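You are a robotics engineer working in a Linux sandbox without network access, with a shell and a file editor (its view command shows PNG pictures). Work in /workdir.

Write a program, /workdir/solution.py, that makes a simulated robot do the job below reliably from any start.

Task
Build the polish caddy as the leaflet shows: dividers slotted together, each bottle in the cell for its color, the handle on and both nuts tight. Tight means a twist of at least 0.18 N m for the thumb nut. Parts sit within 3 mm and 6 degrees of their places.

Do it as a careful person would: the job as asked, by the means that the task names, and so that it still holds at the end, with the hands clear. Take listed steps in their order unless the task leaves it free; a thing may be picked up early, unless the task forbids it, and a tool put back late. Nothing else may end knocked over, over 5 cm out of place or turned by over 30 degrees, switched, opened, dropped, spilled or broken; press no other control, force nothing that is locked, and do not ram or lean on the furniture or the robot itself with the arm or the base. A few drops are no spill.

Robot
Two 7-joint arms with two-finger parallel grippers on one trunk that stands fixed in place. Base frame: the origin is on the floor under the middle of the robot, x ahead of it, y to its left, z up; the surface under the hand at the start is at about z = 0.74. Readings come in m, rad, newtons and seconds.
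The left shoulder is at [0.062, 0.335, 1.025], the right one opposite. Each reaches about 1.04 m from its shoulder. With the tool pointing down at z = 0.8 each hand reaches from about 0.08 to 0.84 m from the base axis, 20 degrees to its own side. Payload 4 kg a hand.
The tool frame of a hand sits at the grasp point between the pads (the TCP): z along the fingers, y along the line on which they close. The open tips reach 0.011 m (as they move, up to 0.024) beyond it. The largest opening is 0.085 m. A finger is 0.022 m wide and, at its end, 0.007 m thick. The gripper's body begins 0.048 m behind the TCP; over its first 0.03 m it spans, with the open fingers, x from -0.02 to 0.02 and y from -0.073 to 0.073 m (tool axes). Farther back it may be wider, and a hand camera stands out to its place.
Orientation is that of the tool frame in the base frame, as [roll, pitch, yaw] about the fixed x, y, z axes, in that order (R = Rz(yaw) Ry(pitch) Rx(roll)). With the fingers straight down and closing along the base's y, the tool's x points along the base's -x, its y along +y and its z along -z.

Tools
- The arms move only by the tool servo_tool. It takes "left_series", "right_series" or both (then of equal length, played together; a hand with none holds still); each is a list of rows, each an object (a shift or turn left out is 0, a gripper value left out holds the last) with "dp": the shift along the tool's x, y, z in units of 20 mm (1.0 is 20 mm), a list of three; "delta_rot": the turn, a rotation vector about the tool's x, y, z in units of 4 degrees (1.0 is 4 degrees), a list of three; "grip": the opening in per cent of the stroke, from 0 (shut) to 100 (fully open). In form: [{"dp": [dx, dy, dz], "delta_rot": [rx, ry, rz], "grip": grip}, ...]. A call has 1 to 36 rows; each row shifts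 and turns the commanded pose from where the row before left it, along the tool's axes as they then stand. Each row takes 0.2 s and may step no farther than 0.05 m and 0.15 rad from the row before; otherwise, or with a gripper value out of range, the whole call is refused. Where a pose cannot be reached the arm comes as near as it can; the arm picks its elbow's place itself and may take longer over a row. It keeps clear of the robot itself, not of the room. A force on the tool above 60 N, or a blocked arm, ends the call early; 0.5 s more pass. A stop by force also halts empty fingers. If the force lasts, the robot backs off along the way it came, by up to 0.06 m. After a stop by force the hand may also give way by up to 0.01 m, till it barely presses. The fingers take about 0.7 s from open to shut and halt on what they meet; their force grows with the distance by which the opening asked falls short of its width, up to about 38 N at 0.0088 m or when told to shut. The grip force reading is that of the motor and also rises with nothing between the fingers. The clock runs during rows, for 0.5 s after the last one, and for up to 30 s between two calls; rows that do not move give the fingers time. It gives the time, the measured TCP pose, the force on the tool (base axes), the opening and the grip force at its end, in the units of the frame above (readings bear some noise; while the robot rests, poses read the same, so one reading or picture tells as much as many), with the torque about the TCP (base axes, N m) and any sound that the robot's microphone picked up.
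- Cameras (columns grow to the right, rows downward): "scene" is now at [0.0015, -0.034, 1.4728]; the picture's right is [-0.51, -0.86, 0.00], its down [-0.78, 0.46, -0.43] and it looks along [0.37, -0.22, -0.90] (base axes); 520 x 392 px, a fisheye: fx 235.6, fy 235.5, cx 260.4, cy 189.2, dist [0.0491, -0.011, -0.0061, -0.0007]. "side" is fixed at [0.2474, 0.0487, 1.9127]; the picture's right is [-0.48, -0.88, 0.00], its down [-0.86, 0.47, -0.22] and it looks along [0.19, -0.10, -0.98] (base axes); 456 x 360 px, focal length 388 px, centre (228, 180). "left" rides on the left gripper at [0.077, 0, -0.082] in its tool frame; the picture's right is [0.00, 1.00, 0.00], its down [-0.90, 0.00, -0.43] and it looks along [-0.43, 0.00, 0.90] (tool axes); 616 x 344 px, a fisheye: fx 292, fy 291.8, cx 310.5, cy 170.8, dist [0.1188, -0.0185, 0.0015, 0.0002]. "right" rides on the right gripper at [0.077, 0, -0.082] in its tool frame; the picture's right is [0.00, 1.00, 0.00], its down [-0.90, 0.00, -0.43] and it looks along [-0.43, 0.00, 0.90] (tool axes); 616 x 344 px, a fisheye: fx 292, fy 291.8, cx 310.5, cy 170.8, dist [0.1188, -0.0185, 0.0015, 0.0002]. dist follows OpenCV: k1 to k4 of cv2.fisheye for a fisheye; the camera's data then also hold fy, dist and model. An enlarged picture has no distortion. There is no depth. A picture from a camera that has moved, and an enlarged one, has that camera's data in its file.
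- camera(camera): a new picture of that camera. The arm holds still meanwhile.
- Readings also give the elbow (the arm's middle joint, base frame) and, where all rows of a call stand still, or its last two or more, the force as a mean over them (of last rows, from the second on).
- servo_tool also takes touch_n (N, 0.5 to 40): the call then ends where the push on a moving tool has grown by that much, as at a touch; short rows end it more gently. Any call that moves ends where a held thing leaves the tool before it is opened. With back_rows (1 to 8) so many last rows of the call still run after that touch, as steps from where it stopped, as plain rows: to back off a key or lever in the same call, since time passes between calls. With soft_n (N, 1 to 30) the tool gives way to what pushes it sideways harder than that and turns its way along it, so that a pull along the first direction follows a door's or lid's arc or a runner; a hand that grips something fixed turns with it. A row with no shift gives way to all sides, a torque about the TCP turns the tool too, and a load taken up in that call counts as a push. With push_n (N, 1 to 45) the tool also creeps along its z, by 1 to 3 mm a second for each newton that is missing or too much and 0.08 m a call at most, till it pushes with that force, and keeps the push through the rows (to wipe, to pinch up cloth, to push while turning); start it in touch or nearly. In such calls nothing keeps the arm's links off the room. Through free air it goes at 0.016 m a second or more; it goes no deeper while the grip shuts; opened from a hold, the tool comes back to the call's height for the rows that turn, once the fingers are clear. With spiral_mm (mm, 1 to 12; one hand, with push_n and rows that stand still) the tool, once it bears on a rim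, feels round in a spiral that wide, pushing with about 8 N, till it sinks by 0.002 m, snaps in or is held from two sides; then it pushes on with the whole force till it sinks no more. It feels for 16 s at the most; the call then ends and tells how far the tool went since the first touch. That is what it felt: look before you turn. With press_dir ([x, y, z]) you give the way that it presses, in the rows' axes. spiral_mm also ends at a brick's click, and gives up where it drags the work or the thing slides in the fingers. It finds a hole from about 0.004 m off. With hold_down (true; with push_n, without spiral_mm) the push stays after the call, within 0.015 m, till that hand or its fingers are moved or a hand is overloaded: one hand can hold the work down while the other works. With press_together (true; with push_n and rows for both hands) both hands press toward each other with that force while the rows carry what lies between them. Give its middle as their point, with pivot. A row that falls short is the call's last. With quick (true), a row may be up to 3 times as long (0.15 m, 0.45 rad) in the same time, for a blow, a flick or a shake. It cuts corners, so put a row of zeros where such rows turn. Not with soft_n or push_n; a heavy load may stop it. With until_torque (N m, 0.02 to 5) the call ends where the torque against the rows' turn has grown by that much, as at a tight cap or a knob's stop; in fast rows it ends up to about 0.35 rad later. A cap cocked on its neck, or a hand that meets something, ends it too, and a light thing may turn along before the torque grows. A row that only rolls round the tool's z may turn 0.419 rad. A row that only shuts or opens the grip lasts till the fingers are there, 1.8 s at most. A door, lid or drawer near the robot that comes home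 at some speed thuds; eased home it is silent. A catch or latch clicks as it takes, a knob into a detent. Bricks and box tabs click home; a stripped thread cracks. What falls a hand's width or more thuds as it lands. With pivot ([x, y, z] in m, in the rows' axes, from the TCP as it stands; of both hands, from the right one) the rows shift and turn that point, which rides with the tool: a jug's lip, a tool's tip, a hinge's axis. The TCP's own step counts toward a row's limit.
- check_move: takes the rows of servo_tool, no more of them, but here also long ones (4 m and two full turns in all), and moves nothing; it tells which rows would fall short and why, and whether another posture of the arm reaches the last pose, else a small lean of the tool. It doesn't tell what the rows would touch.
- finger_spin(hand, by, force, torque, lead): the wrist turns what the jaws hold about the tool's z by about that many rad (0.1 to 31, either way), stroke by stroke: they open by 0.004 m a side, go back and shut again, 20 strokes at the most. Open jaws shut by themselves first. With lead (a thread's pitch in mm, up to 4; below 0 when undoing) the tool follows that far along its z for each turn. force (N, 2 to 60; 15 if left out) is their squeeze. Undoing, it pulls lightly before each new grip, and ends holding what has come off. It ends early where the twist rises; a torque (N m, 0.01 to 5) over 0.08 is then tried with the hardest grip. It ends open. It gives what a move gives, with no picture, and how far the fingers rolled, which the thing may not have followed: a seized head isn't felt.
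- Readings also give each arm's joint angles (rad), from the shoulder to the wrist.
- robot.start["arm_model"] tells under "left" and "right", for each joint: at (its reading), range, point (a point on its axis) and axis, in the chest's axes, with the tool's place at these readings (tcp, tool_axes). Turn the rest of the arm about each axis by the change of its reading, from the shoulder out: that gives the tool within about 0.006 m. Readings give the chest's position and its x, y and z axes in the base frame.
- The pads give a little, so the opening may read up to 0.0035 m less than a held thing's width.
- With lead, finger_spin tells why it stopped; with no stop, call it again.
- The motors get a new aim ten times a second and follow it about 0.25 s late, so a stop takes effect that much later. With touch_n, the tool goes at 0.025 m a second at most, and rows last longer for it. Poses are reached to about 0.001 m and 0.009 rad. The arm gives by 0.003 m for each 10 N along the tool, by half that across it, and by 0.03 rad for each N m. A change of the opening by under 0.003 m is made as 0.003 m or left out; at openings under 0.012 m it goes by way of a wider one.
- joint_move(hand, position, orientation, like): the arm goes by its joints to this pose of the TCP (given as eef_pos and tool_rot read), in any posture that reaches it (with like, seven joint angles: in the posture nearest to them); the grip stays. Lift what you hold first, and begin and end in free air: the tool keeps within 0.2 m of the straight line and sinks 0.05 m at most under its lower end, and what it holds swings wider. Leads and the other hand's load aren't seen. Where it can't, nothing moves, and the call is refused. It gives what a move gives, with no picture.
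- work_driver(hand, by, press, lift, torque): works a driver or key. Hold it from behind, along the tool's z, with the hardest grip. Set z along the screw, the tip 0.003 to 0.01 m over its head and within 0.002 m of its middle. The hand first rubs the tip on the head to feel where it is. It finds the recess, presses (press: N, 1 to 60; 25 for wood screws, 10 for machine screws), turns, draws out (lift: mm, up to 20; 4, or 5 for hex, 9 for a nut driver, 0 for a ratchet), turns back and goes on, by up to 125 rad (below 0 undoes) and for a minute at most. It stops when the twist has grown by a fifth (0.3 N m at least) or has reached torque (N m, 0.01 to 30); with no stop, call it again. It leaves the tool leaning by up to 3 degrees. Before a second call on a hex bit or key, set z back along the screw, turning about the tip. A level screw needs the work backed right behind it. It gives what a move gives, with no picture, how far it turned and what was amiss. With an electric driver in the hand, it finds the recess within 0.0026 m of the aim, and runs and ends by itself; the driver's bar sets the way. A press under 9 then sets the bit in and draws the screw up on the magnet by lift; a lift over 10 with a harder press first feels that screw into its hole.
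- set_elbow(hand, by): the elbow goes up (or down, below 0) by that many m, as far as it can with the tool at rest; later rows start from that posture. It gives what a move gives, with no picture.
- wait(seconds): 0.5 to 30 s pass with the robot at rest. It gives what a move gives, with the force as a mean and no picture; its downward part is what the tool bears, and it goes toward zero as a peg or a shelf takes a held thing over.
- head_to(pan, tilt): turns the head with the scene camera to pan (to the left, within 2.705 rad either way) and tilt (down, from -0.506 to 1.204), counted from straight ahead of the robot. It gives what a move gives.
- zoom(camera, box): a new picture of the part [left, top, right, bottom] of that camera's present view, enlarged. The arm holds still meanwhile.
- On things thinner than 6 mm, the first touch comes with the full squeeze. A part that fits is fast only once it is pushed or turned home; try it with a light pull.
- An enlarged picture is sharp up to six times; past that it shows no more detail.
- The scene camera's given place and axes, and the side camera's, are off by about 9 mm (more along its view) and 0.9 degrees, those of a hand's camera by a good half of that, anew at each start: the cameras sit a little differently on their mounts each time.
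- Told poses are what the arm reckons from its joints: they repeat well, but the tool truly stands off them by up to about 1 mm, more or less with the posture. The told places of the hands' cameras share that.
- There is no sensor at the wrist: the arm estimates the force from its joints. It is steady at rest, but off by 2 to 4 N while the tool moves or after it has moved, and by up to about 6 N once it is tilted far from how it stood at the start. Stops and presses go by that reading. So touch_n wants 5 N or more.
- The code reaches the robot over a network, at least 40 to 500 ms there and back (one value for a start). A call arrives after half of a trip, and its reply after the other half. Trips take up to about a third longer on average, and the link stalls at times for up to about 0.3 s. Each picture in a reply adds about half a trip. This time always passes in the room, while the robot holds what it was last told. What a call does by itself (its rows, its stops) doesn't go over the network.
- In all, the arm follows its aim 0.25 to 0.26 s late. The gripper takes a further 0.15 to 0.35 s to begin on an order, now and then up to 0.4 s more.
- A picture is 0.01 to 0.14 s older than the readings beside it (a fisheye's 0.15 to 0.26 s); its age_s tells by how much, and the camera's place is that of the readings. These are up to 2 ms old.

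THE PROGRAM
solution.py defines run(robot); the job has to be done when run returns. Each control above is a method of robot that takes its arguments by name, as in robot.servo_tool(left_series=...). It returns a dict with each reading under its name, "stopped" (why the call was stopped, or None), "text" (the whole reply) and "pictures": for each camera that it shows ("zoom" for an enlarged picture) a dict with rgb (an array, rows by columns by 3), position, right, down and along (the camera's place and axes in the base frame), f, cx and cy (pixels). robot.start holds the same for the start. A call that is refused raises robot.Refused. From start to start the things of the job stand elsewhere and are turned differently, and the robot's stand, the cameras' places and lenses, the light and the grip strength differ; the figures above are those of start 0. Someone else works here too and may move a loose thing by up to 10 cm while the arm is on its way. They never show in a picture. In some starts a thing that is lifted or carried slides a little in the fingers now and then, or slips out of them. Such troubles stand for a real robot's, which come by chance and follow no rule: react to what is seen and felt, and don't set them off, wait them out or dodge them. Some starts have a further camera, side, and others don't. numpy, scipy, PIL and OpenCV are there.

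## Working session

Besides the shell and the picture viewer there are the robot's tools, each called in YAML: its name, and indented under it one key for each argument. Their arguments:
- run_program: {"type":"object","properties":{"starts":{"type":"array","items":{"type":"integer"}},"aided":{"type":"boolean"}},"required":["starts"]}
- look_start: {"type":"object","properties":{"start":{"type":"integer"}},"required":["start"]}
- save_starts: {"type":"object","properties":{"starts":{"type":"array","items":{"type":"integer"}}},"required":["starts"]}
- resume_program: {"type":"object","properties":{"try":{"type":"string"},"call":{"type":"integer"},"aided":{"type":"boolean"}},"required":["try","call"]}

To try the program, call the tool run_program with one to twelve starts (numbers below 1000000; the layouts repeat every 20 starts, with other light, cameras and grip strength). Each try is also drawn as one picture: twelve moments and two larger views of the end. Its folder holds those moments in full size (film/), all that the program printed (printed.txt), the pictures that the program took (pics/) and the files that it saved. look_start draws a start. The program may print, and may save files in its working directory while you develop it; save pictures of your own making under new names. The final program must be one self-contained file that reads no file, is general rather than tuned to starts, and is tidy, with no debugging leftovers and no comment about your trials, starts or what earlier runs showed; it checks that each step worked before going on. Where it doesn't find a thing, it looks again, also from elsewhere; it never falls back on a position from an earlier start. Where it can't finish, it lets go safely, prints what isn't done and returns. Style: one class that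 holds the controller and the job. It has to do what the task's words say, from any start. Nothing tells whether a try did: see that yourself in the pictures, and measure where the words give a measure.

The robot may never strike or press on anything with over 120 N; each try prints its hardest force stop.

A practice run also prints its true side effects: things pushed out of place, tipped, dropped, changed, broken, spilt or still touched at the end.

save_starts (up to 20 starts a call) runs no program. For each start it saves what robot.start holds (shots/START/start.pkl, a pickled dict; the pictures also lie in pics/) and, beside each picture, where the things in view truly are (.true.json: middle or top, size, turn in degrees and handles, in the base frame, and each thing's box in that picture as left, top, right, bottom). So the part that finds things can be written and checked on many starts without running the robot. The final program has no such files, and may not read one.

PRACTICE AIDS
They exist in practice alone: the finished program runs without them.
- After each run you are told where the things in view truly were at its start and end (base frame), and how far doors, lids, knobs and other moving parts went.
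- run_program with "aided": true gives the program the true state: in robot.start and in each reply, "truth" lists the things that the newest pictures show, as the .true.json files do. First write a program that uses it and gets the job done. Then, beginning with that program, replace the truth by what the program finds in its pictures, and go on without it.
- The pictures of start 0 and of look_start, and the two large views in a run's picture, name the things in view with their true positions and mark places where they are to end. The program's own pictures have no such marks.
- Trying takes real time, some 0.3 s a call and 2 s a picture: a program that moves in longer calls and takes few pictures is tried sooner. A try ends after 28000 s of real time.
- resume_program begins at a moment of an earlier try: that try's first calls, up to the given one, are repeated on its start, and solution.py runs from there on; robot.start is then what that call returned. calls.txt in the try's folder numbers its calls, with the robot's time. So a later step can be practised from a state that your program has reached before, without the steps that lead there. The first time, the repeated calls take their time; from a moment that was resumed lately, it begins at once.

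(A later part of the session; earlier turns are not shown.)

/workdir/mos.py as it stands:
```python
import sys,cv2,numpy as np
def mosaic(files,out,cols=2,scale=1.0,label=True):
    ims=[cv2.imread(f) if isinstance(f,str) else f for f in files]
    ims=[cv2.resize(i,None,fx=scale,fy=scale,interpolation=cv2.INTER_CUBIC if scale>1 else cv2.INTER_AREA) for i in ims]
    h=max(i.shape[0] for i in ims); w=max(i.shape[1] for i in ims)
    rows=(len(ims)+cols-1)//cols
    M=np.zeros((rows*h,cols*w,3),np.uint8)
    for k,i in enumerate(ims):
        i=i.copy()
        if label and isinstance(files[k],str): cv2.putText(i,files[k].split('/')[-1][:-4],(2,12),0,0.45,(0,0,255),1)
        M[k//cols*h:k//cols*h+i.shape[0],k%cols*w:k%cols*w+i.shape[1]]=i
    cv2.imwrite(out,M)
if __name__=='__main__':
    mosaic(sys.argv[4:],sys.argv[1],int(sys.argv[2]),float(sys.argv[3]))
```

```bash
cd /workdir; cat src/h_job.py src/z_run.py; cat dev.py
```

```text
    # ---- Carrying parts ----

    def feels(self, hand, way):
        """Tells whether the fingers stand as far apart as they should in this grasp."""
        return abs(self.state[hand + "_width"] - way.width) < min(0.5 * way.width, 3.5 * MM)

    def backed(self, tool, distance):
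        """A tool pose drawn back from a part: up along the pads, or straight back while the other hand holds the part."""
        way = -tool[:3, 2] if self.held else (0, 0, 1) - tool[2, 1] * tool[:3, 1]
        return pose(distance * way / np.linalg.norm(way)) @ tool

    def withdraw(self, hand):
        """Opens the fingers a little and draws them clear."""
        self.held.pop(hand, None)
        self.grip(hand, self.state[hand + "_width"] + SNUG + MM)
        self.move(hand, self.within_reach(hand, self.backed(self.tool(hand), 0.06)), 0.012)

    def lower(self, hand, goal):
        """Goes down to a pose until something is felt; gives the height that is left."""
        for _ in range(3):
            before, load = self.tool(hand)[2, 3], hand in self.held
            if (self.move(hand, goal, 0.005, touch_n=7) or before - self.tool(hand)[2, 3] < 1.5 * MM
                    or load != (hand in self.held)):
                break
        return self.tool(hand)[2, 3] - goal[2, 3]

    def watch(self, hand, part, *frames):
        """Pictures of a part, where it is and in these poses, from all three cameras; this hand's sets the frame."""
        points = np.vstack([place(frame, corners(part.pieces)) for frame in (part.pose, *frames)])
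        views = [self.look(name, points, 0.045 if name == hand else 0.07) for name in sorted(self.mounts, key=hand.__eq__)]
        views[-1].play, views[-1].weight = play(0.05, 0.01), 6
        return views

    def sees(self, hand, part, reach):
        """Looks at a part from the hand that comes for it and notes its pose anew; tells whether it is there."""
        for holder, grip in list(self.held.items()):
            body = self.poise(self.watch(hand, part), part, part.pose, reach)
            if body.match > 0.4:
                part.pose, grip.hold = body.pose, np.linalg.inv(self.tool(holder)) @ body.pose
            return body.match > 0.4
        carrier = part.on or part
        view = self.portrait(hand, carrier, 0.03)
        view.play = play(0.5, 0.05)
        return self.confirm([view], carrier, reach, 0.35) or self.confirm(self.watch(hand, part), carrier, reach, 0.35)

    def approach(self, part, plan):
        """Brings the open fingers round a part, looking at it on the way down; tells whether they got there."""
        def tool(distance):
            return self.backed(part.pose @ plan.turn @ plan.grasp.pose, distance)

        hand, planned = plan.hand, part.pose
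        self.grip(hand, plan.grasp.width + part.slack)
        if not self.travel(hand, tool(0.08)):
            return False
        for distance, reach in ((0.04, 10 * MM), (0, 4 * MM)):
            if part.name not in self.things or not self.sees(hand, part, reach) or np.abs(part.pose - planned)[:3, 3].max() > 0.012:
                self.balked.append(tool(0))
                return False
            if self.lower(hand, tool(distance)) > 2 * MM:
                self.move(hand, self.backed(self.tool(hand), 0.05))
                self.balked.append(tool(0))
                self.doubt(part)
                return False
        return True

    def doubt(self, part):
        """Has a part that lies loose searched for anew."""
        if not (self.held or part.threaded):
            self.forget(part)

    def pick(self, part, plan):
        """Takes a part, from where it lies or from the other hand, and lifts it; tells whether the hand has it."""
        hand = plan.hand
        if not self.approach(part, plan):
            return False
        self.grip(hand, 0)
        if not self.feels(hand, plan.grasp):
            self.balked.append(self.tool(hand))
            self.doubt(part)
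            self.withdraw(hand)
            return False
        holders, part.on = list(self.held), None
        self.held[hand] = Record(part=part, grasp=plan.grasp, hold=np.linalg.inv(plan.grasp.pose), rounds=0)
        self.note(part, self.tool(hand) @ self.held[hand].hold)
        for holder in holders:
            self.withdraw(holder)
            self.rest(holder)
        self.move(hand, lifted(self.tool(hand), 0.03), 0.006)
        return hand in self.held

    def pass_on(self, part, plan):
        """Takes the held part to its stop: on the table, where it is let go, or in the air for the other hand."""
        hand, partner = plan.hand, plan.put.partner
        tool = plan.put.stop @ np.linalg.inv(self.held[hand].hold)
        if not (self.travel(hand, lifted(tool, 0.03)) and self.held):
            return
        if partner:
            part.slack = SNUG
            self.pick(part, partner)
            self.rest(partner.hand)
        elif self.lower(hand, lifted(tool, -0.02)) > 4 * MM:
            self.withdraw(hand)
            self.forget(part)
        else:
            self.balked.append(tool)

    def shove(self, part):
        """Pushes a divider that lies between the rack's rails along them, till one end stands out far enough to be pinched."""
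        way = self.rack.pose[:3, 0] * np.sign((self.rack.pose - self.base.pose)[:3, 3] @ self.rack.pose[:3, 0])
        maps, points = self.terrain(part, MARGINS), place(part.pose, skin(part.pieces, 60)[0])
        along = (place(part.pose, corners(part.pieces)) - self.rack.pose[:3, 3]) @ way
        behind = points - np.outer((points - self.rack.pose[:3, 3]) @ way - along.min() + 0.02, way)
        strokes = [Record(hand=hand, path=[stance(point + (0, 0, 0.021) + step * way, bearing(way) + side * np.pi / 2)
                                           for step in np.linspace(0, max(0.157 - along.max(), 0.03), 8)])
                   for hand, point, side in product(HANDS, behind, (-1, 1))]
        for stroke in strokes:
            stroke.effort = max(self.effort(stroke.hand, tool, maps, 0) for tool in stroke.path)
        best = min(strokes, key=lambda stroke: stroke.effort)
        if best.effort < np.inf:
            self.grip(best.hand, 0)
            if self.travel(best.hand, lifted(best.path[0], 0.05)) and self.lower(best.hand, best.path[0]) < 2 * MM:
                self.move(best.hand, best.path[-1], 0.005, touch_n=7)
            self.move(best.hand, lifted(self.tool(best.hand), 0.05))

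    # ---- Putting parts in their places ----

    def gauge(self, hand, part, reach):
        """Fits a part and the base to new pictures; gives the base's pose as this hand sees it."""
        views = self.watch(hand, part, self.base.pose @ part.goal)
        base = Record(pieces=self.base.pieces, pose=self.base.pose, play=play((5, 5, 1), (0.2, 0.2, 2)))
        pivot, give = (self.tool(hand) @ pose((0, 0, 0.013)), part.give) if hand in self.held else (part.pose, play((2, 2, 4), 2))
        offset = np.linalg.inv(pivot) @ part.pose
        body = Record(pieces=moved(part.pieces, offset), pose=pivot, play=give)
        self.fit(views, [base, body], [thing for thing in self.others(part) if thing is not self.base],
                 np.geomspace(reach, 0.8 * MM, 5))
        if base.match < 0.4 or body.match < 0.3 or body.seen < 15:
            return None
        self.note(self.base, flat(base.pose))
        part.pose = body.pose @ offset
        if hand in self.held:
            self.held[hand].hold = np.linalg.inv(self.tool(hand)) @ part.pose
        return base.pose

    def insert(self, hand, part, goal, aim):
        """Lines the held part up over its goal on the base and lets it down; tells whether it went in."""
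        def tool(height):
            return lifted(base @ goal, height) @ np.linalg.inv(grip.hold) @ pose(aim)

        def ease(height, slack):
            """Down in short steps, each of which takes out what the last one missed."""
            for step in (5 * MM,) + (2.5 * MM, 0) * 4:
                if self.lower(hand, tool(height + step)) > 1.5 * MM or hand not in self.held:
                    return False
                if np.abs(between(tool(height), self.tool(hand))[:2]).max() < slack and not step:
                    break
            return True

        grip = self.held[hand]
        for height, reach, slack in ((0.009, 12 * MM, np.inf), (0.0015, 3 * MM, 0.5 * part.clearance)):
            if (base := self.gauge(hand, part, reach)) is None or hand not in self.held or not ease(part.depth + height, slack):
                return False
        if part.kind == "divider":  # one that catches with an end turns in the fingers, which is not felt
            self.lower(hand, tool(part.depth - 4 * MM))
            if (base := self.gauge(hand, part, 6 * MM)) is None or hand not in self.held:
                return False
            miss = between(base @ goal, part.pose)
            if np.abs(miss[3:]).max() > 1.2 * DEG or miss[2] > part.depth - 2 * MM:
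                return False
        height = part.landing - 5 * MM + self.lower(hand, tool(part.landing - 5 * MM))
        if part.kind == "nut" and height > part.depth - 2 * MM:  # the stud's tip tells how high it is in the fingers
            grip.hold = np.linalg.inv(self.tool(hand)) @ lifted(part.pose, part.depth - height)
        return hand in self.held and height < part.landing + 4 * MM

    def seat(self, part, plan):
        """Takes the held part to its place on the base; tells whether it got there."""
        hand, goal = plan.hand, part.goal @ plan.put.turn
        self.held[hand].rounds += 1
        for aim in AIMS:
            hover = lifted(self.base.pose @ goal, part.depth + 0.04) @ np.linalg.inv(self.held[hand].hold)
            if np.linalg.norm((hover - self.tool(hand))[:2, 3]) > 0.02:
                there = self.travel(hand, hover)
            else:
                there = self.move(hand, lifted(self.tool(hand), hover[2, 3] - self.tool(hand)[2, 3]), 0.01)
            if there and hand in self.held and self.insert(hand, part, goal, np.r_[aim, 0] * part.clearance):
                del self.held[hand]
                self.attach(part, self.base, lifted(part.goal, part.landing))
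                part.threaded, part.slack = part.kind == "nut", SNUG
            if not (there and hand in self.held):
                break
        return part.on is self.base

    def sits(self, hand, part):
        """Looks whether a part is in its place, and notes where it is."""
        base = self.gauge(hand, part, 5 * MM)
        if base is None:
            self.doubt(part)
            return False
        offset = np.linalg.inv(base) @ part.pose
        self.attach(part, self.base, part.offset if part.threaded else offset)
        miss = between(part.goal, offset)
        return np.hypot(*miss[:2]) < 3.5 * MM and miss[2] < 3 * MM and offset[2, 2] > np.cos(3 * DEG)

    # ---- Tightening a nut ----

    def screw(self, part, plan):
        """Runs the nut between the fingers down its stud stroke by stroke; tells whether it ends tight.

        When the nut stops, the pads ride up on its knurl, which shows in their opening. The twist
        is then read against the arm's reading with the fingers open.
        """
        def nut(turn=0.0):
            return self.base.pose @ part.offset @ plan.put.turn @ pose(turn=(0, 0, turn))

        def arc(start, end):
            turns = np.linspace(start, end, int(abs(end - start) / 0.135) + 2)
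            return [lifted(nut(turn) @ hold, lead * (turn - first)) for turn in turns]

        def stroke(ends):
            """Gives the angle at which it ended, and the twist if the pads rode up."""
            widths, torques = [self.grip(hand, 0)], []
            for start, end in zip([first, *ends], ends):
                origin, *path = arc(start, end)
                if not (self.feels(hand, plan.grasp) and self.follow(hand, path, origin=origin)):
                    return None, None
                widths.append(self.state[hand + "_width"])
                torques.append(self.state[hand + "_ft_torque"][2])
                if stuck := len(ends) > 1 and widths[-1] - min(widths) > 0.45 * MM:
                    break
            self.grip(hand, loose)
            return end, max(torques) - self.state[hand + "_ft_torque"][2] if stuck else None

        def room(way):
            turns = way * np.arange(0, 61, 5) * DEG
            free = takewhile(lambda turn: self.effort(hand, nut(turn) @ plan.grasp.pose, maps, loose) < np.inf, turns)
            return way * max([20 * DEG, *np.abs(list(free))])

        hand, maps = plan.hand, self.terrain(part, MARGINS[1:2])
        lead, loose, twists = THREAD / (2 * np.pi), plan.grasp.width + SNUG, []
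        hold, first, last = np.linalg.inv(nut()) @ self.tool(hand), room(1), room(-1)
        for count in range(int((part.landing + 3 * MM) / lead / min(first - last, 60 * DEG))):
            height = (part.offset - part.goal)[2, 3]
            near = height < 1.6 * MM
            if not self.follow(hand, arc(wrap(attitude(self.tool(hand))[0] - attitude(nut() @ hold)[0]), first)[1:]):
                return False
            end, twist = stroke(np.arange(first, max(last, first - 60 * DEG), -5 * DEG) - 5 * DEG if near else [last])
            if end is None:
                return False
            hold = plan.grasp.pose
            self.attach(part, self.base, lifted(part.goal, max(height - lead * (first - end), 0)))
            if (near or count % 5 == 0) and not self.confirm(self.watch(hand, part), self.base, 12 * MM, 0.35):
                return False
            twists += [] if twist is None else [twist]
            if len(twists) >= 2 and max(twists) > TIGHT:
                return True
        return False

    # ---- The job ----

    def advance(self, part, plan):
        """Takes a part one leg further; tells whether it is then in its place, with the fingers still round it."""
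        if plan.effort == np.inf:
            if part.on is self.rack and not self.held:
                self.shove(part)
            self.doubt(part)
        elif part.threaded:  # lifting it would lift the base
            plan.turn = plan.put.turn
            return self.approach(part, plan)
        elif plan.hand in self.held or self.pick(part, plan):
            if plan.put.stop is None:
                return self.seat(part, plan)
            self.pass_on(part, plan)
        return False

    def install(self, part):
        self.balked = []
        for attempt in range(12):
            views = self.refresh(part)
            if attempt == 0:  # what to compare with, should a part fall
                self.before = views
                for other in self.parts:
                    other.former = other.pose
            plan = self.plan(part, aside=any(grip.rounds >= 2 for grip in self.held.values()))
            if self.advance(part, plan):
                fast = part.threaded and self.screw(part, plan) or part.kind != "nut"
                self.withdraw(plan.hand)
                part.done = self.sits(plan.hand, part) and fast
            if part.done:
                return
        raise RuntimeError(f"the {part.name} does not go into its place")

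    def clear_away(self):
        """Puts down what is still held and takes the hands away."""
        for part in self.parts * 3:
            if any(grip.part is part for grip in self.held.values()):
                self.advance(part, self.plan(part, aside=True))
        for hand in HANDS:
            self.rest(hand)

    def build(self):
        try:
            try:
                self.survey()
                for part in self.parts:
                    self.install(part)
            finally:
                self.clear_away()
        except (RuntimeError, self.robot.Refused) as trouble:
            print(f"Stopped: {trouble}.")
        left = [part.name for part in self.parts if not part.done]
        print(f"Not done: {', '.join(left)}." if left else "The caddy is built.")


def run(robot):
    CaddyBuilder(robot).build()

import pickle, time, traceback
LOG=open('log.txt','a'); np.set_printoptions(precision=2,suppress=True,linewidth=220)
def log(*a): print(*a,file=LOG,flush=True)
def mm(v): v=np.array(v,float); return np.r_[v[:3]/MM,v[3:]/DEG].round(2)
def tilt(f): return np.degrees(np.arccos(np.clip(f[2,2],-1,1)))
def where(f): return f'({f[0,3]*1e3:.1f},{f[1,3]*1e3:.1f},{(f[2,3]-TABLE)*1e3:.1f},{bearing(f[:3,0])/DEG:.1f})'
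class Dev(CaddyBuilder):
    known=[]; surveyed=False; n=0; calls=0; last=None; pics=0
    def call(self,control,**a):
        held=dict(self.held); r=super().call(control,**a); self.calls+=1
        for h,g in held.items():
            if h not in self.held: log(f'  #{self.calls} LOST',g.part.name,where(g.part.pose))
        h='left' if 'left_series' in a else 'right'
        if r.get('stopped') or r.get('sound') or 'until_torque' in a:
            log(f'     #{self.calls} t{r["time_s"]:.0f} {h} z{(r[h+"_eef_pos"][2]-TABLE)*1e3:.1f} hd{attitude(self.tool(h))[0]/DEG:.0f} w{r[h+"_width"]*1e3:.1f} F{r[h+"_ft_force"]} T{r[h+"_ft_torque"]}',str(r.get('stopped'))[:150],r.get('sound') or '')
        for t in r.get('truth') or []:
            x=np.array(t['centre'])
            if not any(n==t['name'] and np.abs(x-y).max()<0.004 for n,y in self.known) and not any(np.linalg.norm(self.tool(h)[:3,3]-x)<0.11 for h in self.held):
                self.known.append((t['name'],x))
                if self.surveyed: log('   TRUTH',self.calls,t['name'],t['centre'],t['yaw'],t['tilt'])
        if control=='joint_move': log('   joint_move',a['hand'])
        return r
    def shot(self,tag,views,things,raw=False):
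        ims=[]
        for v in views:
            im=np.ascontiguousarray(v.rgb[:,:,::-1]).copy()
            for t in things:
                for p in t.pieces:
                    uv,d=self.pixels(v,place(t.pose,p.points))
                    if d.min()>0.01 and np.abs(uv).max()<5e3: cv2.polylines(im,[np.round(cv2.convexHull(uv.astype(np.float32))*16).astype(np.int32)],True,(0,255,0),1,cv2.LINE_AA,4)
            ims.append(cv2.resize(im,(520,520),interpolation=cv2.INTER_AREA))
        self.n+=1; cv2.imwrite(f'{self.n:03d}_{tag}.jpg',np.hstack(ims)); return self.n
    def fit(self,views,things,scenery,reaches,mounts=(),keen=False):
        before=[Record(**{k:x for k,x in vars(v).items() if k not in('tints','likenesses','ground','spots')}) for v in views],[Record(**vars(t)) for t in things],[Record(pieces=t.pieces,pose=t.pose,name=t.name) for t in scenery],reaches
        r=super().fit(views,things,scenery,reaches,mounts,keen); self.last=views,things,before; return r
    def dump(self,n): pickle.dump(self.last[2],open(f'{n:03d}.pkl','wb'))
    def gauge(self,hand,part,reach):
        p0=part.pose; r=super().gauge(hand,part,reach); views,(base,body),before=self.last
        n=self.shot('gauge_'+part.name.replace(' ','_'),views,[base,body]); self.dump(n)
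        g=min((base.pose@part.goal@s for s in part.symmetries),key=lambda f:-f[:3,0]@part.pose[:3,0])
        log(f'  [{n}] #{self.calls} gauge {"ok" if r is not None else "FAIL"} base {base.match:.2f}/{base.seen:.0f} {mm(between(before[1][0].pose,base.pose))[[0,1,2,5]]} body {body.match:.2f}/{body.seen:.0f} {mm(between(before[1][1].pose,body.pose))} rel {mm(between(g,part.pose))}')
        return r
    def confirm(self,views,thing,reach,least):
        p0=thing.pose; r=super().confirm(views,thing,reach,least); t=self.last[1][0]
        if len(views)<4 or not r:
            n=self.shot('confirm_'+thing.name.replace(' ','_'),self.last[0],[t]); self.dump(n)
            log(f'  [{n}] #{self.calls} confirm {thing.name} {r} {t.match:.2f}/{t.seen:.0f} moved {mm(between(p0,thing.pose))[[0,1,5]]}')
        return r
    def scan(self,views,thing):
        r=super().scan(views,thing); log('  locate',thing.name,r,where(thing.pose)+f' tilt {tilt(thing.pose):.0f}' if r else ''); return r
    def calibrate(self):
        m=dict(self.mounts); r=super().calibrate(); log('calibrate',r is not None,where(self.base.pose),*[mm(between(m[k],self.mounts[k])) for k in m]); return r
    def lettering(self,view,frame):
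        r=super().lettering(view,frame)
        if r is not None: log(f'  lettering {view.name} {bearing(frame[:3,0])/DEG:.0f} {r:.3f}')
        return r
    def survey(self):
        super().survey(); self.surveyed=True; self.save(); log('SURVEY',self.state['time_s'],where(self.base.pose),where(self.rack.pose))
    def overview(self):
        self.views=super().overview(); return self.views
    def refresh(self,wanted):
        r=super().refresh(wanted); self.shot('over',self.views,list(self.things.values())); return r
    def shove(self,part): log(f'  #{self.calls} SHOVE'); self.save(); super().shove(part); log(f'  #{self.calls} shoved')
    def plan(self,part,aside):
        t=time.time(); p=super().plan(part,aside)
        if aside: log('  ASIDE')
        if p.effort==np.inf: log(f'PLAN #{self.calls} t{self.state["time_s"]:.0f} {part.name} at {where(part.pose)} NONE'); self.save(); return p
        k=[w is p.grasp for w in part.grasps+part.spares].index(True)
        log(f'PLAN #{self.calls} t{self.state["time_s"]:.0f} {part.name} at {where(part.pose)} {p.hand} g{k}/{len(part.grasps)} w{p.grasp.width*1e3:.0f} lean {tilt(-part.pose@p.turn@p.grasp.pose):.0f} effort {p.effort:.1f}','' if p.put.stop is None else ('handover ' if p.put.partner else 'stop ')+where(p.put.stop)+f' tilt {tilt(p.put.stop):.0f} {time.time()-t:.0f}s')
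        if p.put.stop is not None: self.save()
        return p
    def inspect(self,part,guess):
        b=super().inspect(part,guess); n=self.shot('inspect_'+part.name.replace(' ','_'),self.last[0],[Record(pieces=part.pieces,pose=b.pose)])
        log(f'  [{n}] #{self.calls} inspect {where(guess)} -> {where(b.pose)} tilt {tilt(b.pose):.0f} match {b.match:.2f} merit {b.merit:.2f}'); return b
    def rummage(self,views,part):
        t=time.time(); r=super().rummage(views,part); log('  rummage',part.name,r,where(part.pose),f'tilt {tilt(part.pose):.0f} on',part.on and part.on.name,f'{time.time()-t:.0f}s'); return r
    def sees(self,hand,part,reach):
        p0=part.pose; r=super().sees(hand,part,reach)
        if self.held:
            n=self.shot('sees_'+part.name.replace(' ','_'),self.last[0],self.last[1]); log(f'  [{n}] #{self.calls} sees {r} {self.last[1][0].match:.2f}/{self.last[1][0].seen:.0f}',mm(between(p0,part.pose)))
        return r
    def doubt(self,part): log(f'  #{self.calls} DOUBT'); super().doubt(part)
    def pick(self,part,plan):
        r=super().pick(part,plan); log(f'  #{self.calls} pick',r,self.state[plan.hand+'_width']); return r
    def travel(self,hand,goal):
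        r=super().travel(hand,goal); e=mm(between(goal,self.tool(hand)))
        if not r or np.abs(e[:3]).max()>3 or np.abs(e[3:]).max()>1.5: log('  TRAVEL',hand,r,e,np.degrees(self.state[hand+'_joint angles']).round())
        return r
    def lower(self,hand,goal):
        r=super().lower(hand,goal)
        if hand in self.held and VERBOSE: log('      lower',mm(between(goal,self.tool(hand))))
        return r
    def insert(self,hand,part,goal,aim):
        r=super().insert(hand,part,goal,aim); log(f'  #{self.calls} insert',r,f'height {(part.pose-self.base.pose@goal)[2,3]*1e3:.1f}'); return r
    def sits(self,hand,part):
        r=super().sits(hand,part); log('  sits',r); return r
    trace=None
    def screw(self,part,plan):
        self.trace=[]; self.nut=part; r=super().screw(part,plan); self.trace=None; log('  screw',r); return r
    def follow(self,hand,*a,**k):
        r=super().follow(hand,*a,**k)
        if self.trace is not None: self.trace.append((self.state[hand+'_width'],self.state[hand+'_ft_torque'][2],self.state[hand+'_gripper_force']))
        return r
    def grip(self,hand,width):
        r=super().grip(hand,width)
        if self.trace is not None:
            if width==0: self.trace=[(r,0,0)]
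            elif len(self.trace)>2:
                T=np.array(self.trace); log(f'   stroke counted {(self.nut.offset-self.nut.goal)[2,3]*1e3:.2f} grip {T[-1,2]:.0f} w',''.join(str(int(round((w-T[:,0].min())/0.0003))) for w in T[:,0]),f'twist {T[1:,1].max()-self.state[hand+"_ft_torque"][2]:.2f}')
        return r
    def save(self):
        keep={k:v for k,v in vars(self).items() if k in('base','rack','strip','leaflet','parts','things','mounts','shoulders','senses','calls','held','balked','bounds')}
        keep['lenses']={k:{**v,'rgb':np.zeros((v['rgb'].shape[0],v['rgb'].shape[1],0),np.uint8)} for k,v in self.lenses.items()}
        pickle.dump(keep,open(f'state_{self.calls}.pkl','wb'))
    def rest(self,hand):
        q=np.degrees(self.state[hand+'_joint angles']).round(); n=self.calls; super().rest(hand)
        if self.calls>n and abs(q[2])>25: log('   rest',hand,q,np.degrees(self.state[hand+'_joint angles']).round())
VERBOSE=True
def run(robot):
    c=Dev(robot); t0=time.time()
    try: c.build()
    except Exception: log(traceback.format_exc()); print(traceback.format_exc()[-400:])
    log('END',c.state['time_s'],c.calls,time.time()-t0,[p.name for p in c.parts if not p.done])
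```

```bash
cd /workdir; ls -la runs/029_start49 runs/029_start49/* | head -80; cat runs/029_start49/log.txt | tail -30; tail -15 runs/029_start49/calls.txt | cut -c1-250
```

```text
-rw-r--r-- 1 agent agent     754 Jan  1  1970 runs/029_start49/calls.txt
-rw-r--r-- 1 agent agent 1353845 Jan  1  1970 runs/029_start49/film.png
-rw-r--r-- 1 agent agent    1469 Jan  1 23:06 runs/029_start49/log.txt
-rw-r--r-- 1 agent agent       0 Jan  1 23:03 runs/029_start49/printed.txt
-rw-r--r-- 1 agent agent   95592 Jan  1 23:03 runs/029_start49/solution.py

runs/029_start49:
total 1444
drwxr-xr-x   4 agent agent    4096 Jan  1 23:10 .
drwxr-xr-x 128 agent agent    4096 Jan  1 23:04 ..
-rw-r--r--   1 agent agent     754 Jan  1  1970 calls.txt
drwxr-xr-x   2 agent agent    4096 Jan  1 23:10 film
-rw-r--r--   1 agent agent 1353845 Jan  1  1970 film.png
-rw-r--r--   1 agent agent    1469 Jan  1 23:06 log.txt
drwxr-xr-x   2 agent agent    4096 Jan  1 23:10 pics
-rw-r--r--   1 agent agent       0 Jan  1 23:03 printed.txt
-rw-r--r--   1 agent agent   95592 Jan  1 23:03 solution.py

runs/029_start49/film:
total 2512
drwxr-xr-x 2 agent agent   4096 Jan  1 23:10 .
drwxr-xr-x 4 agent agent   4096 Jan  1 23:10 ..
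-rw-r--r-- 1 agent agent 225821 Jan  1  1970 00_0s.png
-rw-r--r-- 1 agent agent 211757 Jan  1  1970 01_8s.png
-rw-r--r-- 1 agent agent 207941 Jan  1  1970 02_27s.png
-rw-r--r-- 1 agent agent 220938 Jan  1  1970 03_30s.png
-rw-r--r-- 1 agent agent 204978 Jan  1  1970 04_41s.png
-rw-r--r-- 1 agent agent 208591 Jan  1  1970 05_53s.png
-rw-r--r-- 1 agent agent 206674 Jan  1  1970 06_60s.png
-rw-r--r-- 1 agent agent 209829 Jan  1  1970 07_71s.png
-rw-r--r-- 1 agent agent 211479 Jan  1  1970 08_76s.png
-rw-r--r-- 1 agent agent 206904 Jan  1  1970 09_83s.png
-rw-r--r-- 1 agent agent 206665 Jan  1  1970 10_109s.png
-rw-r--r-- 1 agent agent 220620 Jan  1  1970 11_110s.png

runs/029_start49/pics:
total 10556
drwxr-xr-x 2 agent agent   4096 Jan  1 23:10 .
drwxr-xr-x 4 agent agent   4096 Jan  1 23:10 ..
-rw-r--r-- 1 agent agent    268 Jan  1  1970 000_left.json
-rw-r--r-- 1 agent agent 299457 Jan  1  1970 000_left.png
-rw-r--r-- 1 agent agent    274 Jan  1  1970 000_right.json
-rw-r--r-- 1 agent agent 267347 Jan  1  1970 000_right.png
-rw-r--r-- 1 agent agent    272 Jan  1  1970 000_scene.json
-rw-r--r-- 1 agent agent 313853 Jan  1  1970 000_scene.png
-rw-r--r-- 1 agent agent    198 Jan  1  1970 000_side.json
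-rw-r--r-- 1 agent agent 240587 Jan  1  1970 000_side.png
-rw-r--r-- 1 agent agent    273 Jan  1  1970 011_scene.json
-rw-r--r-- 1 agent agent 312770 Jan  1  1970 011_scene.png
-rw-r--r-- 1 agent agent    196 Jan  1  1970 012_zoom.json
-rw-r--r-- 1 agent agent 423065 Jan  1  1970 012_zoom.png
-rw-r--r-- 1 agent agent    196 Jan  1  1970 013_zoom.json
-rw-r--r-- 1 agent agent 416482 Jan  1  1970 013_zoom.png
-rw-r--r-- 1 agent agent    196 Jan  1  1970 014_zoom.json
-rw-r--r-- 1 agent agent 406623 Jan  1  1970 014_zoom.png
-rw-r--r-- 1 agent agent    194 Jan  1  1970 015_zoom.json
-rw-r--r-- 1 agent agent 539326 Jan  1  1970 015_zoom.png
-rw-r--r-- 1 agent agent    197 Jan  1  1970 016_zoom.json
-rw-r--r-- 1 agent agent 476620 Jan  1  1970 016_zoom.png
-rw-r--r-- 1 agent agent    198 Jan  1  1970 021_zoom.json
-rw-r--r-- 1 agent agent 539803 Jan  1  1970 021_zoom.png
-rw-r--r-- 1 agent agent    200 Jan  1  1970 025_zoom.json
-rw-r--r-- 1 agent agent 512275 Jan  1  1970 025_zoom.png
-rw-r--r-- 1 agent agent    202 Jan  1  1970 029_zoom.json
-rw-r--r-- 1 agent agent 528422 Jan  1  1970 029_zoom.png
-rw-r--r-- 1 agent agent    199 Jan  1  1970 033_zoom.json
-rw-r--r-- 1 agent agent 474034 Jan  1  1970 033_zoom.png
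-rw-r--r-- 1 agent agent    202 Jan  1  1970 037_zoom.json
-rw-r--r-- 1 agent agent 473924 Jan  1  1970 037_zoom.png
-rw-r--r-- 1 agent agent    200 Jan  1  1970 041_zoom.json
-rw-r--r-- 1 agent agent 473893 Jan  1  1970 041_zoom.png
-rw-r--r-- 1 agent agent    197 Jan  1  1970 044_zoom.json
-rw-r--r-- 1 agent agent 451003 Jan  1  1970 044_zoom.png
-rw-r--r-- 1 agent agent    201 Jan  1  1970 049_zoom.json
-rw-r--r-- 1 agent agent 469013 Jan  1  1970 049_zoom.png
-rw-r--r-- 1 agent agent    197 Jan  1  1970 050_zoom.json
-rw-r--r-- 1 agent agent 395712 Jan  1  1970 050_zoom.png
-rw-r--r-- 1 agent agent    195 Jan  1  1970 051_zoom.json
-rw-r--r-- 1 agent agent 422566 Jan  1  1970 051_zoom.png
-rw-r--r-- 1 agent agent    196 Jan  1  1970 053_zoom.json
   rest left [  8.  34. -33.  69.  18.  81. 142.] [-30.  20.  24.  79. -32. 106. -48.]
   joint_move right
   rest right [122. -39.  79.  94.  38.  94. 137.] [-57.  21. -15.  76. -20.  99. -60.]
  locate leaflet True (692.0,194.9,0.0,-79.5) tilt 0
  locate base True (474.4,-169.0,0.0,91.8) tilt 0
   rest right [ -7.  38. -66.  84.  34.  80.  41.] [-63.  22. -25.  76. -17.  98. -64.]
  locate base True (473.2,-167.7,-0.0,92.1) tilt 0
calibrate True (470.3,-166.2,0.0,91.8) [-2.29  1.17 -0.25 -0.32  0.25 -0.18] [-1.37 -0.76 -2.07 -0.28 -0.57  0.26] [ 3.6   6.89 16.02  0.14 -0.23  0.02]
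  locate leaflet True (686.0,189.5,0.0,-79.6) tilt 0
  locate handle's stand True (592.6,-158.1,0.0,90.8) tilt 0
  locate rack True (374.9,196.9,-0.0,-97.3) tilt 0
  locate pink bottle True (313.8,-300.3,-0.0,4.6) tilt 0
  locate purple bottle True (374.1,-268.4,-0.0,-46.7) tilt 0
  locate blue bottle True (393.7,-389.8,-0.0,-22.4) tilt 0
  locate black bottle True (579.6,-523.9,-0.0,-20.5) tilt 0
  locate red bottle True (327.6,-528.2,-0.0,39.4) tilt 0
  locate orange bottle True (483.5,-611.2,-0.0,-6.7) tilt 0
  locate yellow bottle True (733.1,-207.2,0.0,19.9) tilt 0
  locate green bottle True (522.0,-405.7,-0.0,16.0) tilt 0
  locate teal bottle True (444.0,-494.3,-0.0,35.3) tilt 0
  locate nut 1 True (558.9,104.6,0.0,23.0) tilt 0
  locate nut 2 True (372.8,9.4,0.0,4.5) tilt 0
  locate white bottle True (303.0,-639.6,-0.0,-55.0) tilt 0
  lettering scene -88 0.093
31 70.8 s wait
32 70.9 s zoom
33 74.5 s servo_tool
34 75.6 s wait
35 75.8 s zoom
36 82.7 s servo_tool
37 83.8 s wait
38 84.0 s zoom
39 84.2 s zoom
40 89.0 s zoom
41 89.2 s zoom
42 89.5 s zoom
43 89.7 s zoom
44 89.9 s zoom
45 109.4 s zoom
```

```bash
cd /workdir; ls runs/029_start49/pics | tail -8; head -34 runs/029_start49/calls.txt | tr '\n' ';'; echo; for s in 40 41 48 50; do echo == $s; grep -n "lettering\|SURVEY" runs/029_start$s/log.txt; sed -n 38,56p runs/029_start$s/calls.txt | tr '\n' ';'; echo; done; ls -la --time-style=full-iso runs/029_start4[0-8]/log.txt runs/029_start49/log.txt
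```

```text
054_zoom.json
054_zoom.png
055_zoom.json
055_zoom.png
056_zoom.json
056_zoom.png
057_zoom.json
057_zoom.png
1 8.0 s servo_tool;2 9.7 s servo_tool;3 17.6 s servo_tool;4 19.3 s servo_tool;5 27.5 s joint_move;6 28.8 s head_to;7 30.0 s wait;8 30.1 s camera;9 30.4 s zoom;10 30.6 s zoom;11 30.8 s zoom;12 31.1 s zoom;13 31.3 s zoom;14 41.1 s servo_tool;15 42.0 s servo_tool;16 43.1 s wait;17 43.3 s zoom;18 47.0 s servo_tool;19 48.1 s wait;20 48.3 s zoom;21 51.9 s servo_tool;22 53.0 s wait;23 53.2 s zoom;24 59.7 s servo_tool;25 60.9 s wait;26 61.0 s zoom;27 64.8 s servo_tool;28 65.9 s wait;29 66.1 s zoom;30 69.6 s servo_tool;31 70.8 s wait;32 70.9 s zoom;33 74.5 s servo_tool;34 75.6 s wait;
== 40
21:  lettering right 90 0.085
23:  lettering left -90 0.014
24:SURVEY 112.2 (364.5,-80.5,0.0,89.5) (563.2,220.6,-0.0,-84.4)
38 70.8 s zoom;39 70.9 s zoom;40 71.0 s zoom;41 71.0 s zoom;42 71.1 s zoom;43 96.8 s servo_tool;44 99.5 s servo_tool;45 100.5 s wait;46 100.6 s zoom;47 108.6 s servo_tool;48 111.1 s servo_tool;49 112.2 s wait;50 112.3 s zoom;51 112.3 s zoom;52 113.0 s zoom;53 113.1 s zoom;54 113.2 s zoom;55 113.3 s zoom;56 113.4 s zoom;
== 41
23:  lettering scene -87 0.139
24:SURVEY 78.0 (522.6,-4.4,0.0,-87.4) (518.1,318.9,-0.0,-89.4)
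38 71.4 s zoom;39 76.9 s servo_tool;40 78.0 s wait;41 78.0 s zoom;42 78.1 s zoom;43 78.2 s zoom;44 78.2 s zoom;45 78.3 s zoom;46 78.4 s zoom;47 79.0 s zoom;48 81.6 s zoom;49 82.0 s zoom;50 82.4 s zoom;51 82.8 s zoom;52 83.3 s zoom;53 101.1 s servo_tool;54 107.9 s servo_tool;55 109.2 s wait;56 109.4 s zoom;
== 48
22:  lettering left -94 0.070
23:  lettering scene -94 0.131
24:SURVEY 75.2 (579.5,-27.4,0.0,-93.7) (546.6,355.2,0.0,-53.5)
38 75.6 s zoom;39 80.1 s zoom;40 80.3 s zoom;41 80.5 s zoom;42 80.7 s zoom;43 80.9 s zoom;44 81.1 s zoom;45 81.6 s zoom;46 84.5 s zoom;47 85.1 s zoom;48 85.7 s zoom;49 86.3 s zoom;50 87.0 s zoom;51 99.9 s servo_tool;52 105.9 s servo_tool;53 107.3 s wait;54 107.6 s zoom;55 110.3 s servo_tool;56 111.6 s wait;
== 50
24:  lettering scene -93 0.118
25:SURVEY 93.6 (527.3,-140.7,0.0,-93.5) (520.8,213.9,-0.0,-67.3)
38 85.8 s wait;39 85.9 s zoom;40 86.1 s zoom;41 92.5 s servo_tool;42 93.6 s wait;43 93.7 s zoom;44 93.9 s zoom;45 94.0 s zoom;46 94.2 s zoom;47 94.4 s zoom;48 94.6 s zoom;49 95.0 s zoom;50 97.2 s zoom;51 97.7 s zoom;52 98.3 s zoom;53 98.9 s zoom;54 99.5 s zoom;55 115.0 s servo_tool;56 120.9 s servo_tool;
-rw-r--r-- 1 agent agent 74476 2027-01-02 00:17:06.419624218 +0000 runs/029_start40/log.txt
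-rw-r--r-- 1 agent agent 43558 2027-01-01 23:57:14.207573933 +0000 runs/029_start41/log.txt
-rw-r--r-- 1 agent agent 44513 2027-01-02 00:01:22.815584419 +0000 runs/029_start42/log.txt
-rw-r--r-- 1 agent agent 60383 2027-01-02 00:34:21.691667884 +0000 runs/029_start43/log.txt
-rw-r--r-- 1 agent agent 43928 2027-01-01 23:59:15.659579055 +0000 runs/029_start44/log.txt
-rw-r--r-- 1 agent agent 43982 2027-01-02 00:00:17.655581670 +0000 runs/029_start45/log.txt
-rw-r--r-- 1 agent agent 22369 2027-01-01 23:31:30.015508801 +0000 runs/029_start46/log.txt
-rw-r--r-- 1 agent agent 42650 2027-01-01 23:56:38.587572430 +0000 runs/029_start47/log.txt
-rw-r--r-- 1 agent agent 38170 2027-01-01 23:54:06.471566014 +0000 runs/029_start48/log.txt
-rw-r--r-- 1 agent agent  1469 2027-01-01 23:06:23.699445267 +0000 runs/029_start49/log.txt
```

View /workdir/runs/029_start49/film.png

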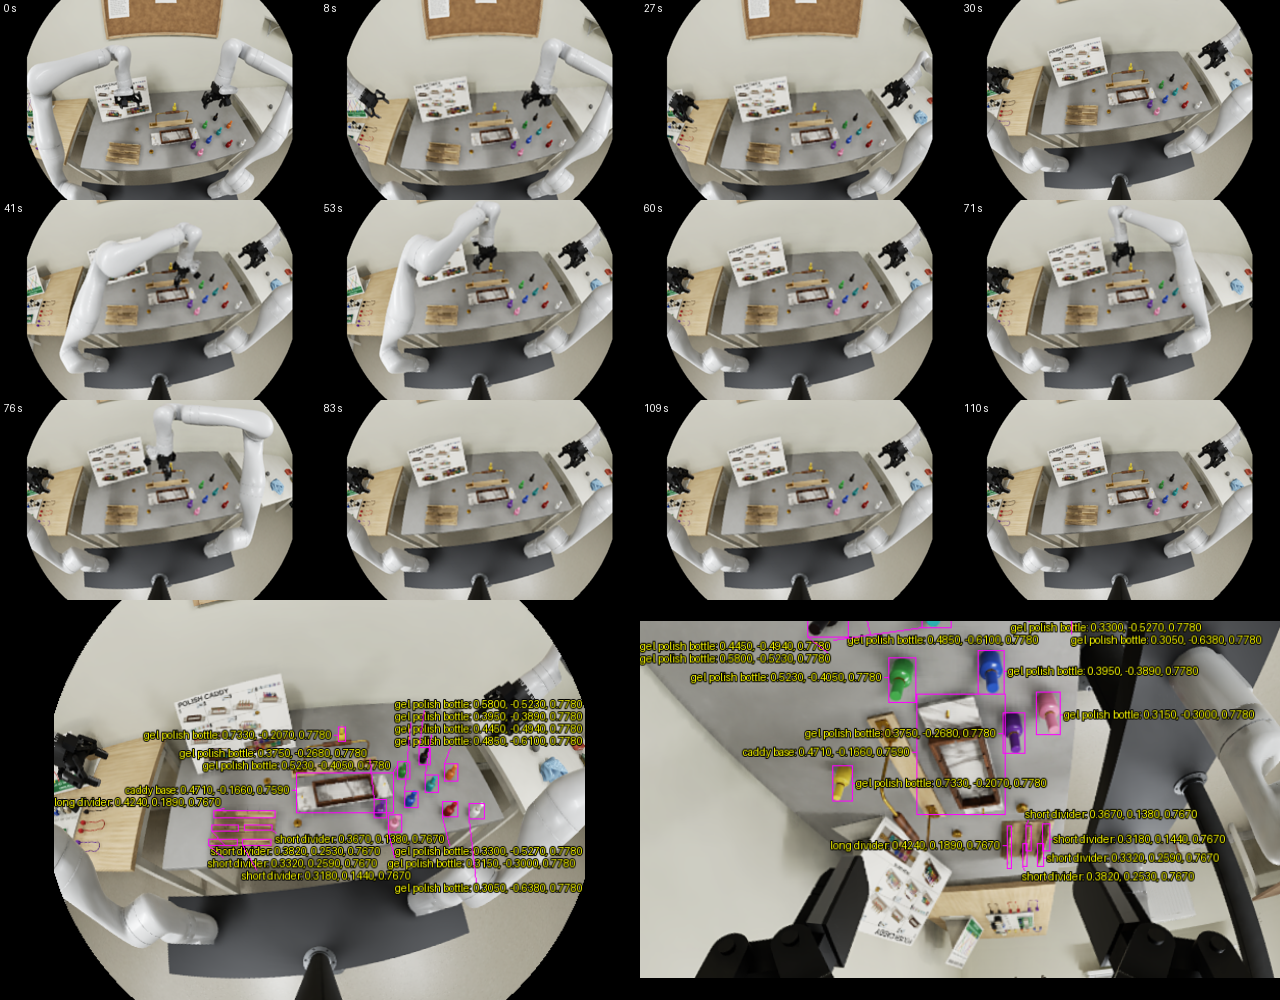

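```bash
cd /workdir; ls runs/029_start40/0{34,37,40}*; python3 mos.py /tmp/a.png 1 1.0 runs/029_start40/037_*.jpg runs/029_start40/039_*.jpg; cat shape.py | head -40; ls u*.py; cat u19.py | head -40
```

```text
runs/029_start40/034.pkl
runs/029_start40/034_gauge_short_divider_4.jpg
runs/029_start40/037.pkl
runs/029_start40/037_gauge_short_divider_4.jpg
runs/029_start40/040.pkl
runs/029_start40/040_gauge_short_divider_4.jpg
# offline: shape fitting
import pickle,sys
exec(open('src/a_head.py').read())
from mos import mosaic
np.set_printoptions(precision=2,suppress=True,linewidth=200)
HE0=np.array([0,-0.0022,-0.0075,0.004,0.004,0.005])
def view(run,i,he=HE0):
    p=pickle.load(open(f'runs/{run}/p{i:03d}.pkl','rb')); R=p['tcp'][1]
    D=Rotation.from_rotvec(R@he[3:]).as_matrix()
    C=Rotation.from_matrix(np.c_[p['right'],p['down'],p['along']]).as_matrix()
    return Record(rgb=p['rgb'],f=p['f'],c=np.array([p['cx'],p['cy']]),pose=pose(p['position']+R@he[:3],D@C),tcp=pose(*p['tcp']),width=p['width'],name=f'{run}/{i}')
def proj(v,P):
    q=place(np.linalg.inv(v.pose),P); return v.c+v.f*q[...,:2]/q[...,2:]
def ray(v,uv): return v.pose[:3,:3]@np.r_[(np.array(uv)-v.c)/v.f,1]
def onz(v,uv,z): d=ray(v,uv); o=v.pose[:3,3]; return o+d*(z-o[2])/d[2]
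def tri(*obs):
    A=np.zeros((3,3)); b=np.zeros(3)
    for v,uv in obs:
        d=ray(v,uv); d/=np.linalg.norm(d); M=np.eye(3)-np.outer(d,d); A+=M; b+=M@v.pose[:3,3]
    return np.linalg.solve(A,b)
def draw(v,items,scale=1,crop=None):
    im=v.rgb[:,:,::-1].copy()
    if scale!=1: im=cv2.resize(im,None,fx=scale,fy=scale,interpolation=cv2.INTER_CUBIC)
    for T,pieces in items:
        for p in pieces:
            P=place(T,p.points)
            if place(np.linalg.inv(v.pose),P)[:,2].min()<0.01: continue
            uv=(proj(v,P)+.5)*scale-.5
            if np.abs(uv).max()>2e4: continue
            h=cv2.convexHull(uv.astype(np.float32))
            cv2.polylines(im,[np.round(h*16).astype(np.int32)],True,(0,255,0),1,cv2.LINE_AA,4)
    return im
TABLE=0.74
TINT=np.array([[1,-0.5,0.08],[0,1,0.08],[-1,-0.5,0.08]])
COLOURS=dict(table=(140,140,140),marble=(200,200,200),walnut=(110,70,50),birch=(175,145,105),brass=(150,105,25),robot=(30,30,30),
 blue=(30,70,190),white=(220,220,220),pink=(220,110,160))
exec(open('src/b_parts.py').read())
exec('class V:'+open('src/d_fit.py').read())
E_=V()
def fingers(w):
u1.py
u10.py
u11.py
u12.py
u13.py
u14.py
u15.py
u16.py
u17.py
u18.py
u19.py
u2.py
u20.py
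u21.py
u22.py
u23.py
u24.py
u25.py
u26.py
u27.py
u28.py
u29.py
u3.py
u30.py
u31.py
u32.py
u4.py
u5.py
u6.py
u7.py
u8.py
u9.py
from off import *
class Fake:
    pass
for i in map(int,sys.argv[1:]):
    c,_,T=load(i); F=pickle.load(open(f'v/found_{i}.pkl','rb'))
    c.base = make_thing("base", base_pieces(), 0); c.rack=make_thing("rack", rack_pieces(),0); c.strip=make_thing("strip", strip_pieces(),0); c.leaflet=make_thing("leaflet", leaflet_pieces(),0)
    c.parts=make_parts(c.rack,c.strip)
    yaw=[t for t in T if t['name']=='caddy base'][0]['yaw']*DEG
    c.note(c.base,F['base']@pose(turn=(0,0,np.pi*(np.cos(bearing(F['base'][:3,0])-yaw)<0))))
    for t in (c.rack,c.strip,c.leaflet): c.note(t,F[t.name])
    for p in c.parts:
        if p.kind=='bottle': c.note(p,F[p.name.split()[0]])
    n=sorted([F['nut0'],F['nut1']],key=lambda f:-f[:3,3]@c.base.pose[:3,0])
    line=f'{i}:'
    for p in c.parts:
        if p.kind=='bottle':
            up=p.pose; line+=f' {p.name[:3]}'
            for k in (0,7,13,19):
                c.note(p,pose(up[:3,3])@p.fallen[k])
                try:
                    pl=c.plan(p); line+=f' {pl.hand[0].upper()}{np.linalg.norm(attitude(pl.grasp)[1])/DEG:.0f}/{pl.effort:.0f}'+('>' if pl.stop is not None else '')
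                except RuntimeError: line+=' !'
        p.on,p.offset=c.base,p.goal; c.note(c.base,c.base.pose)
        if p.name=='black bottle': break
    print(line,flush=True)
```

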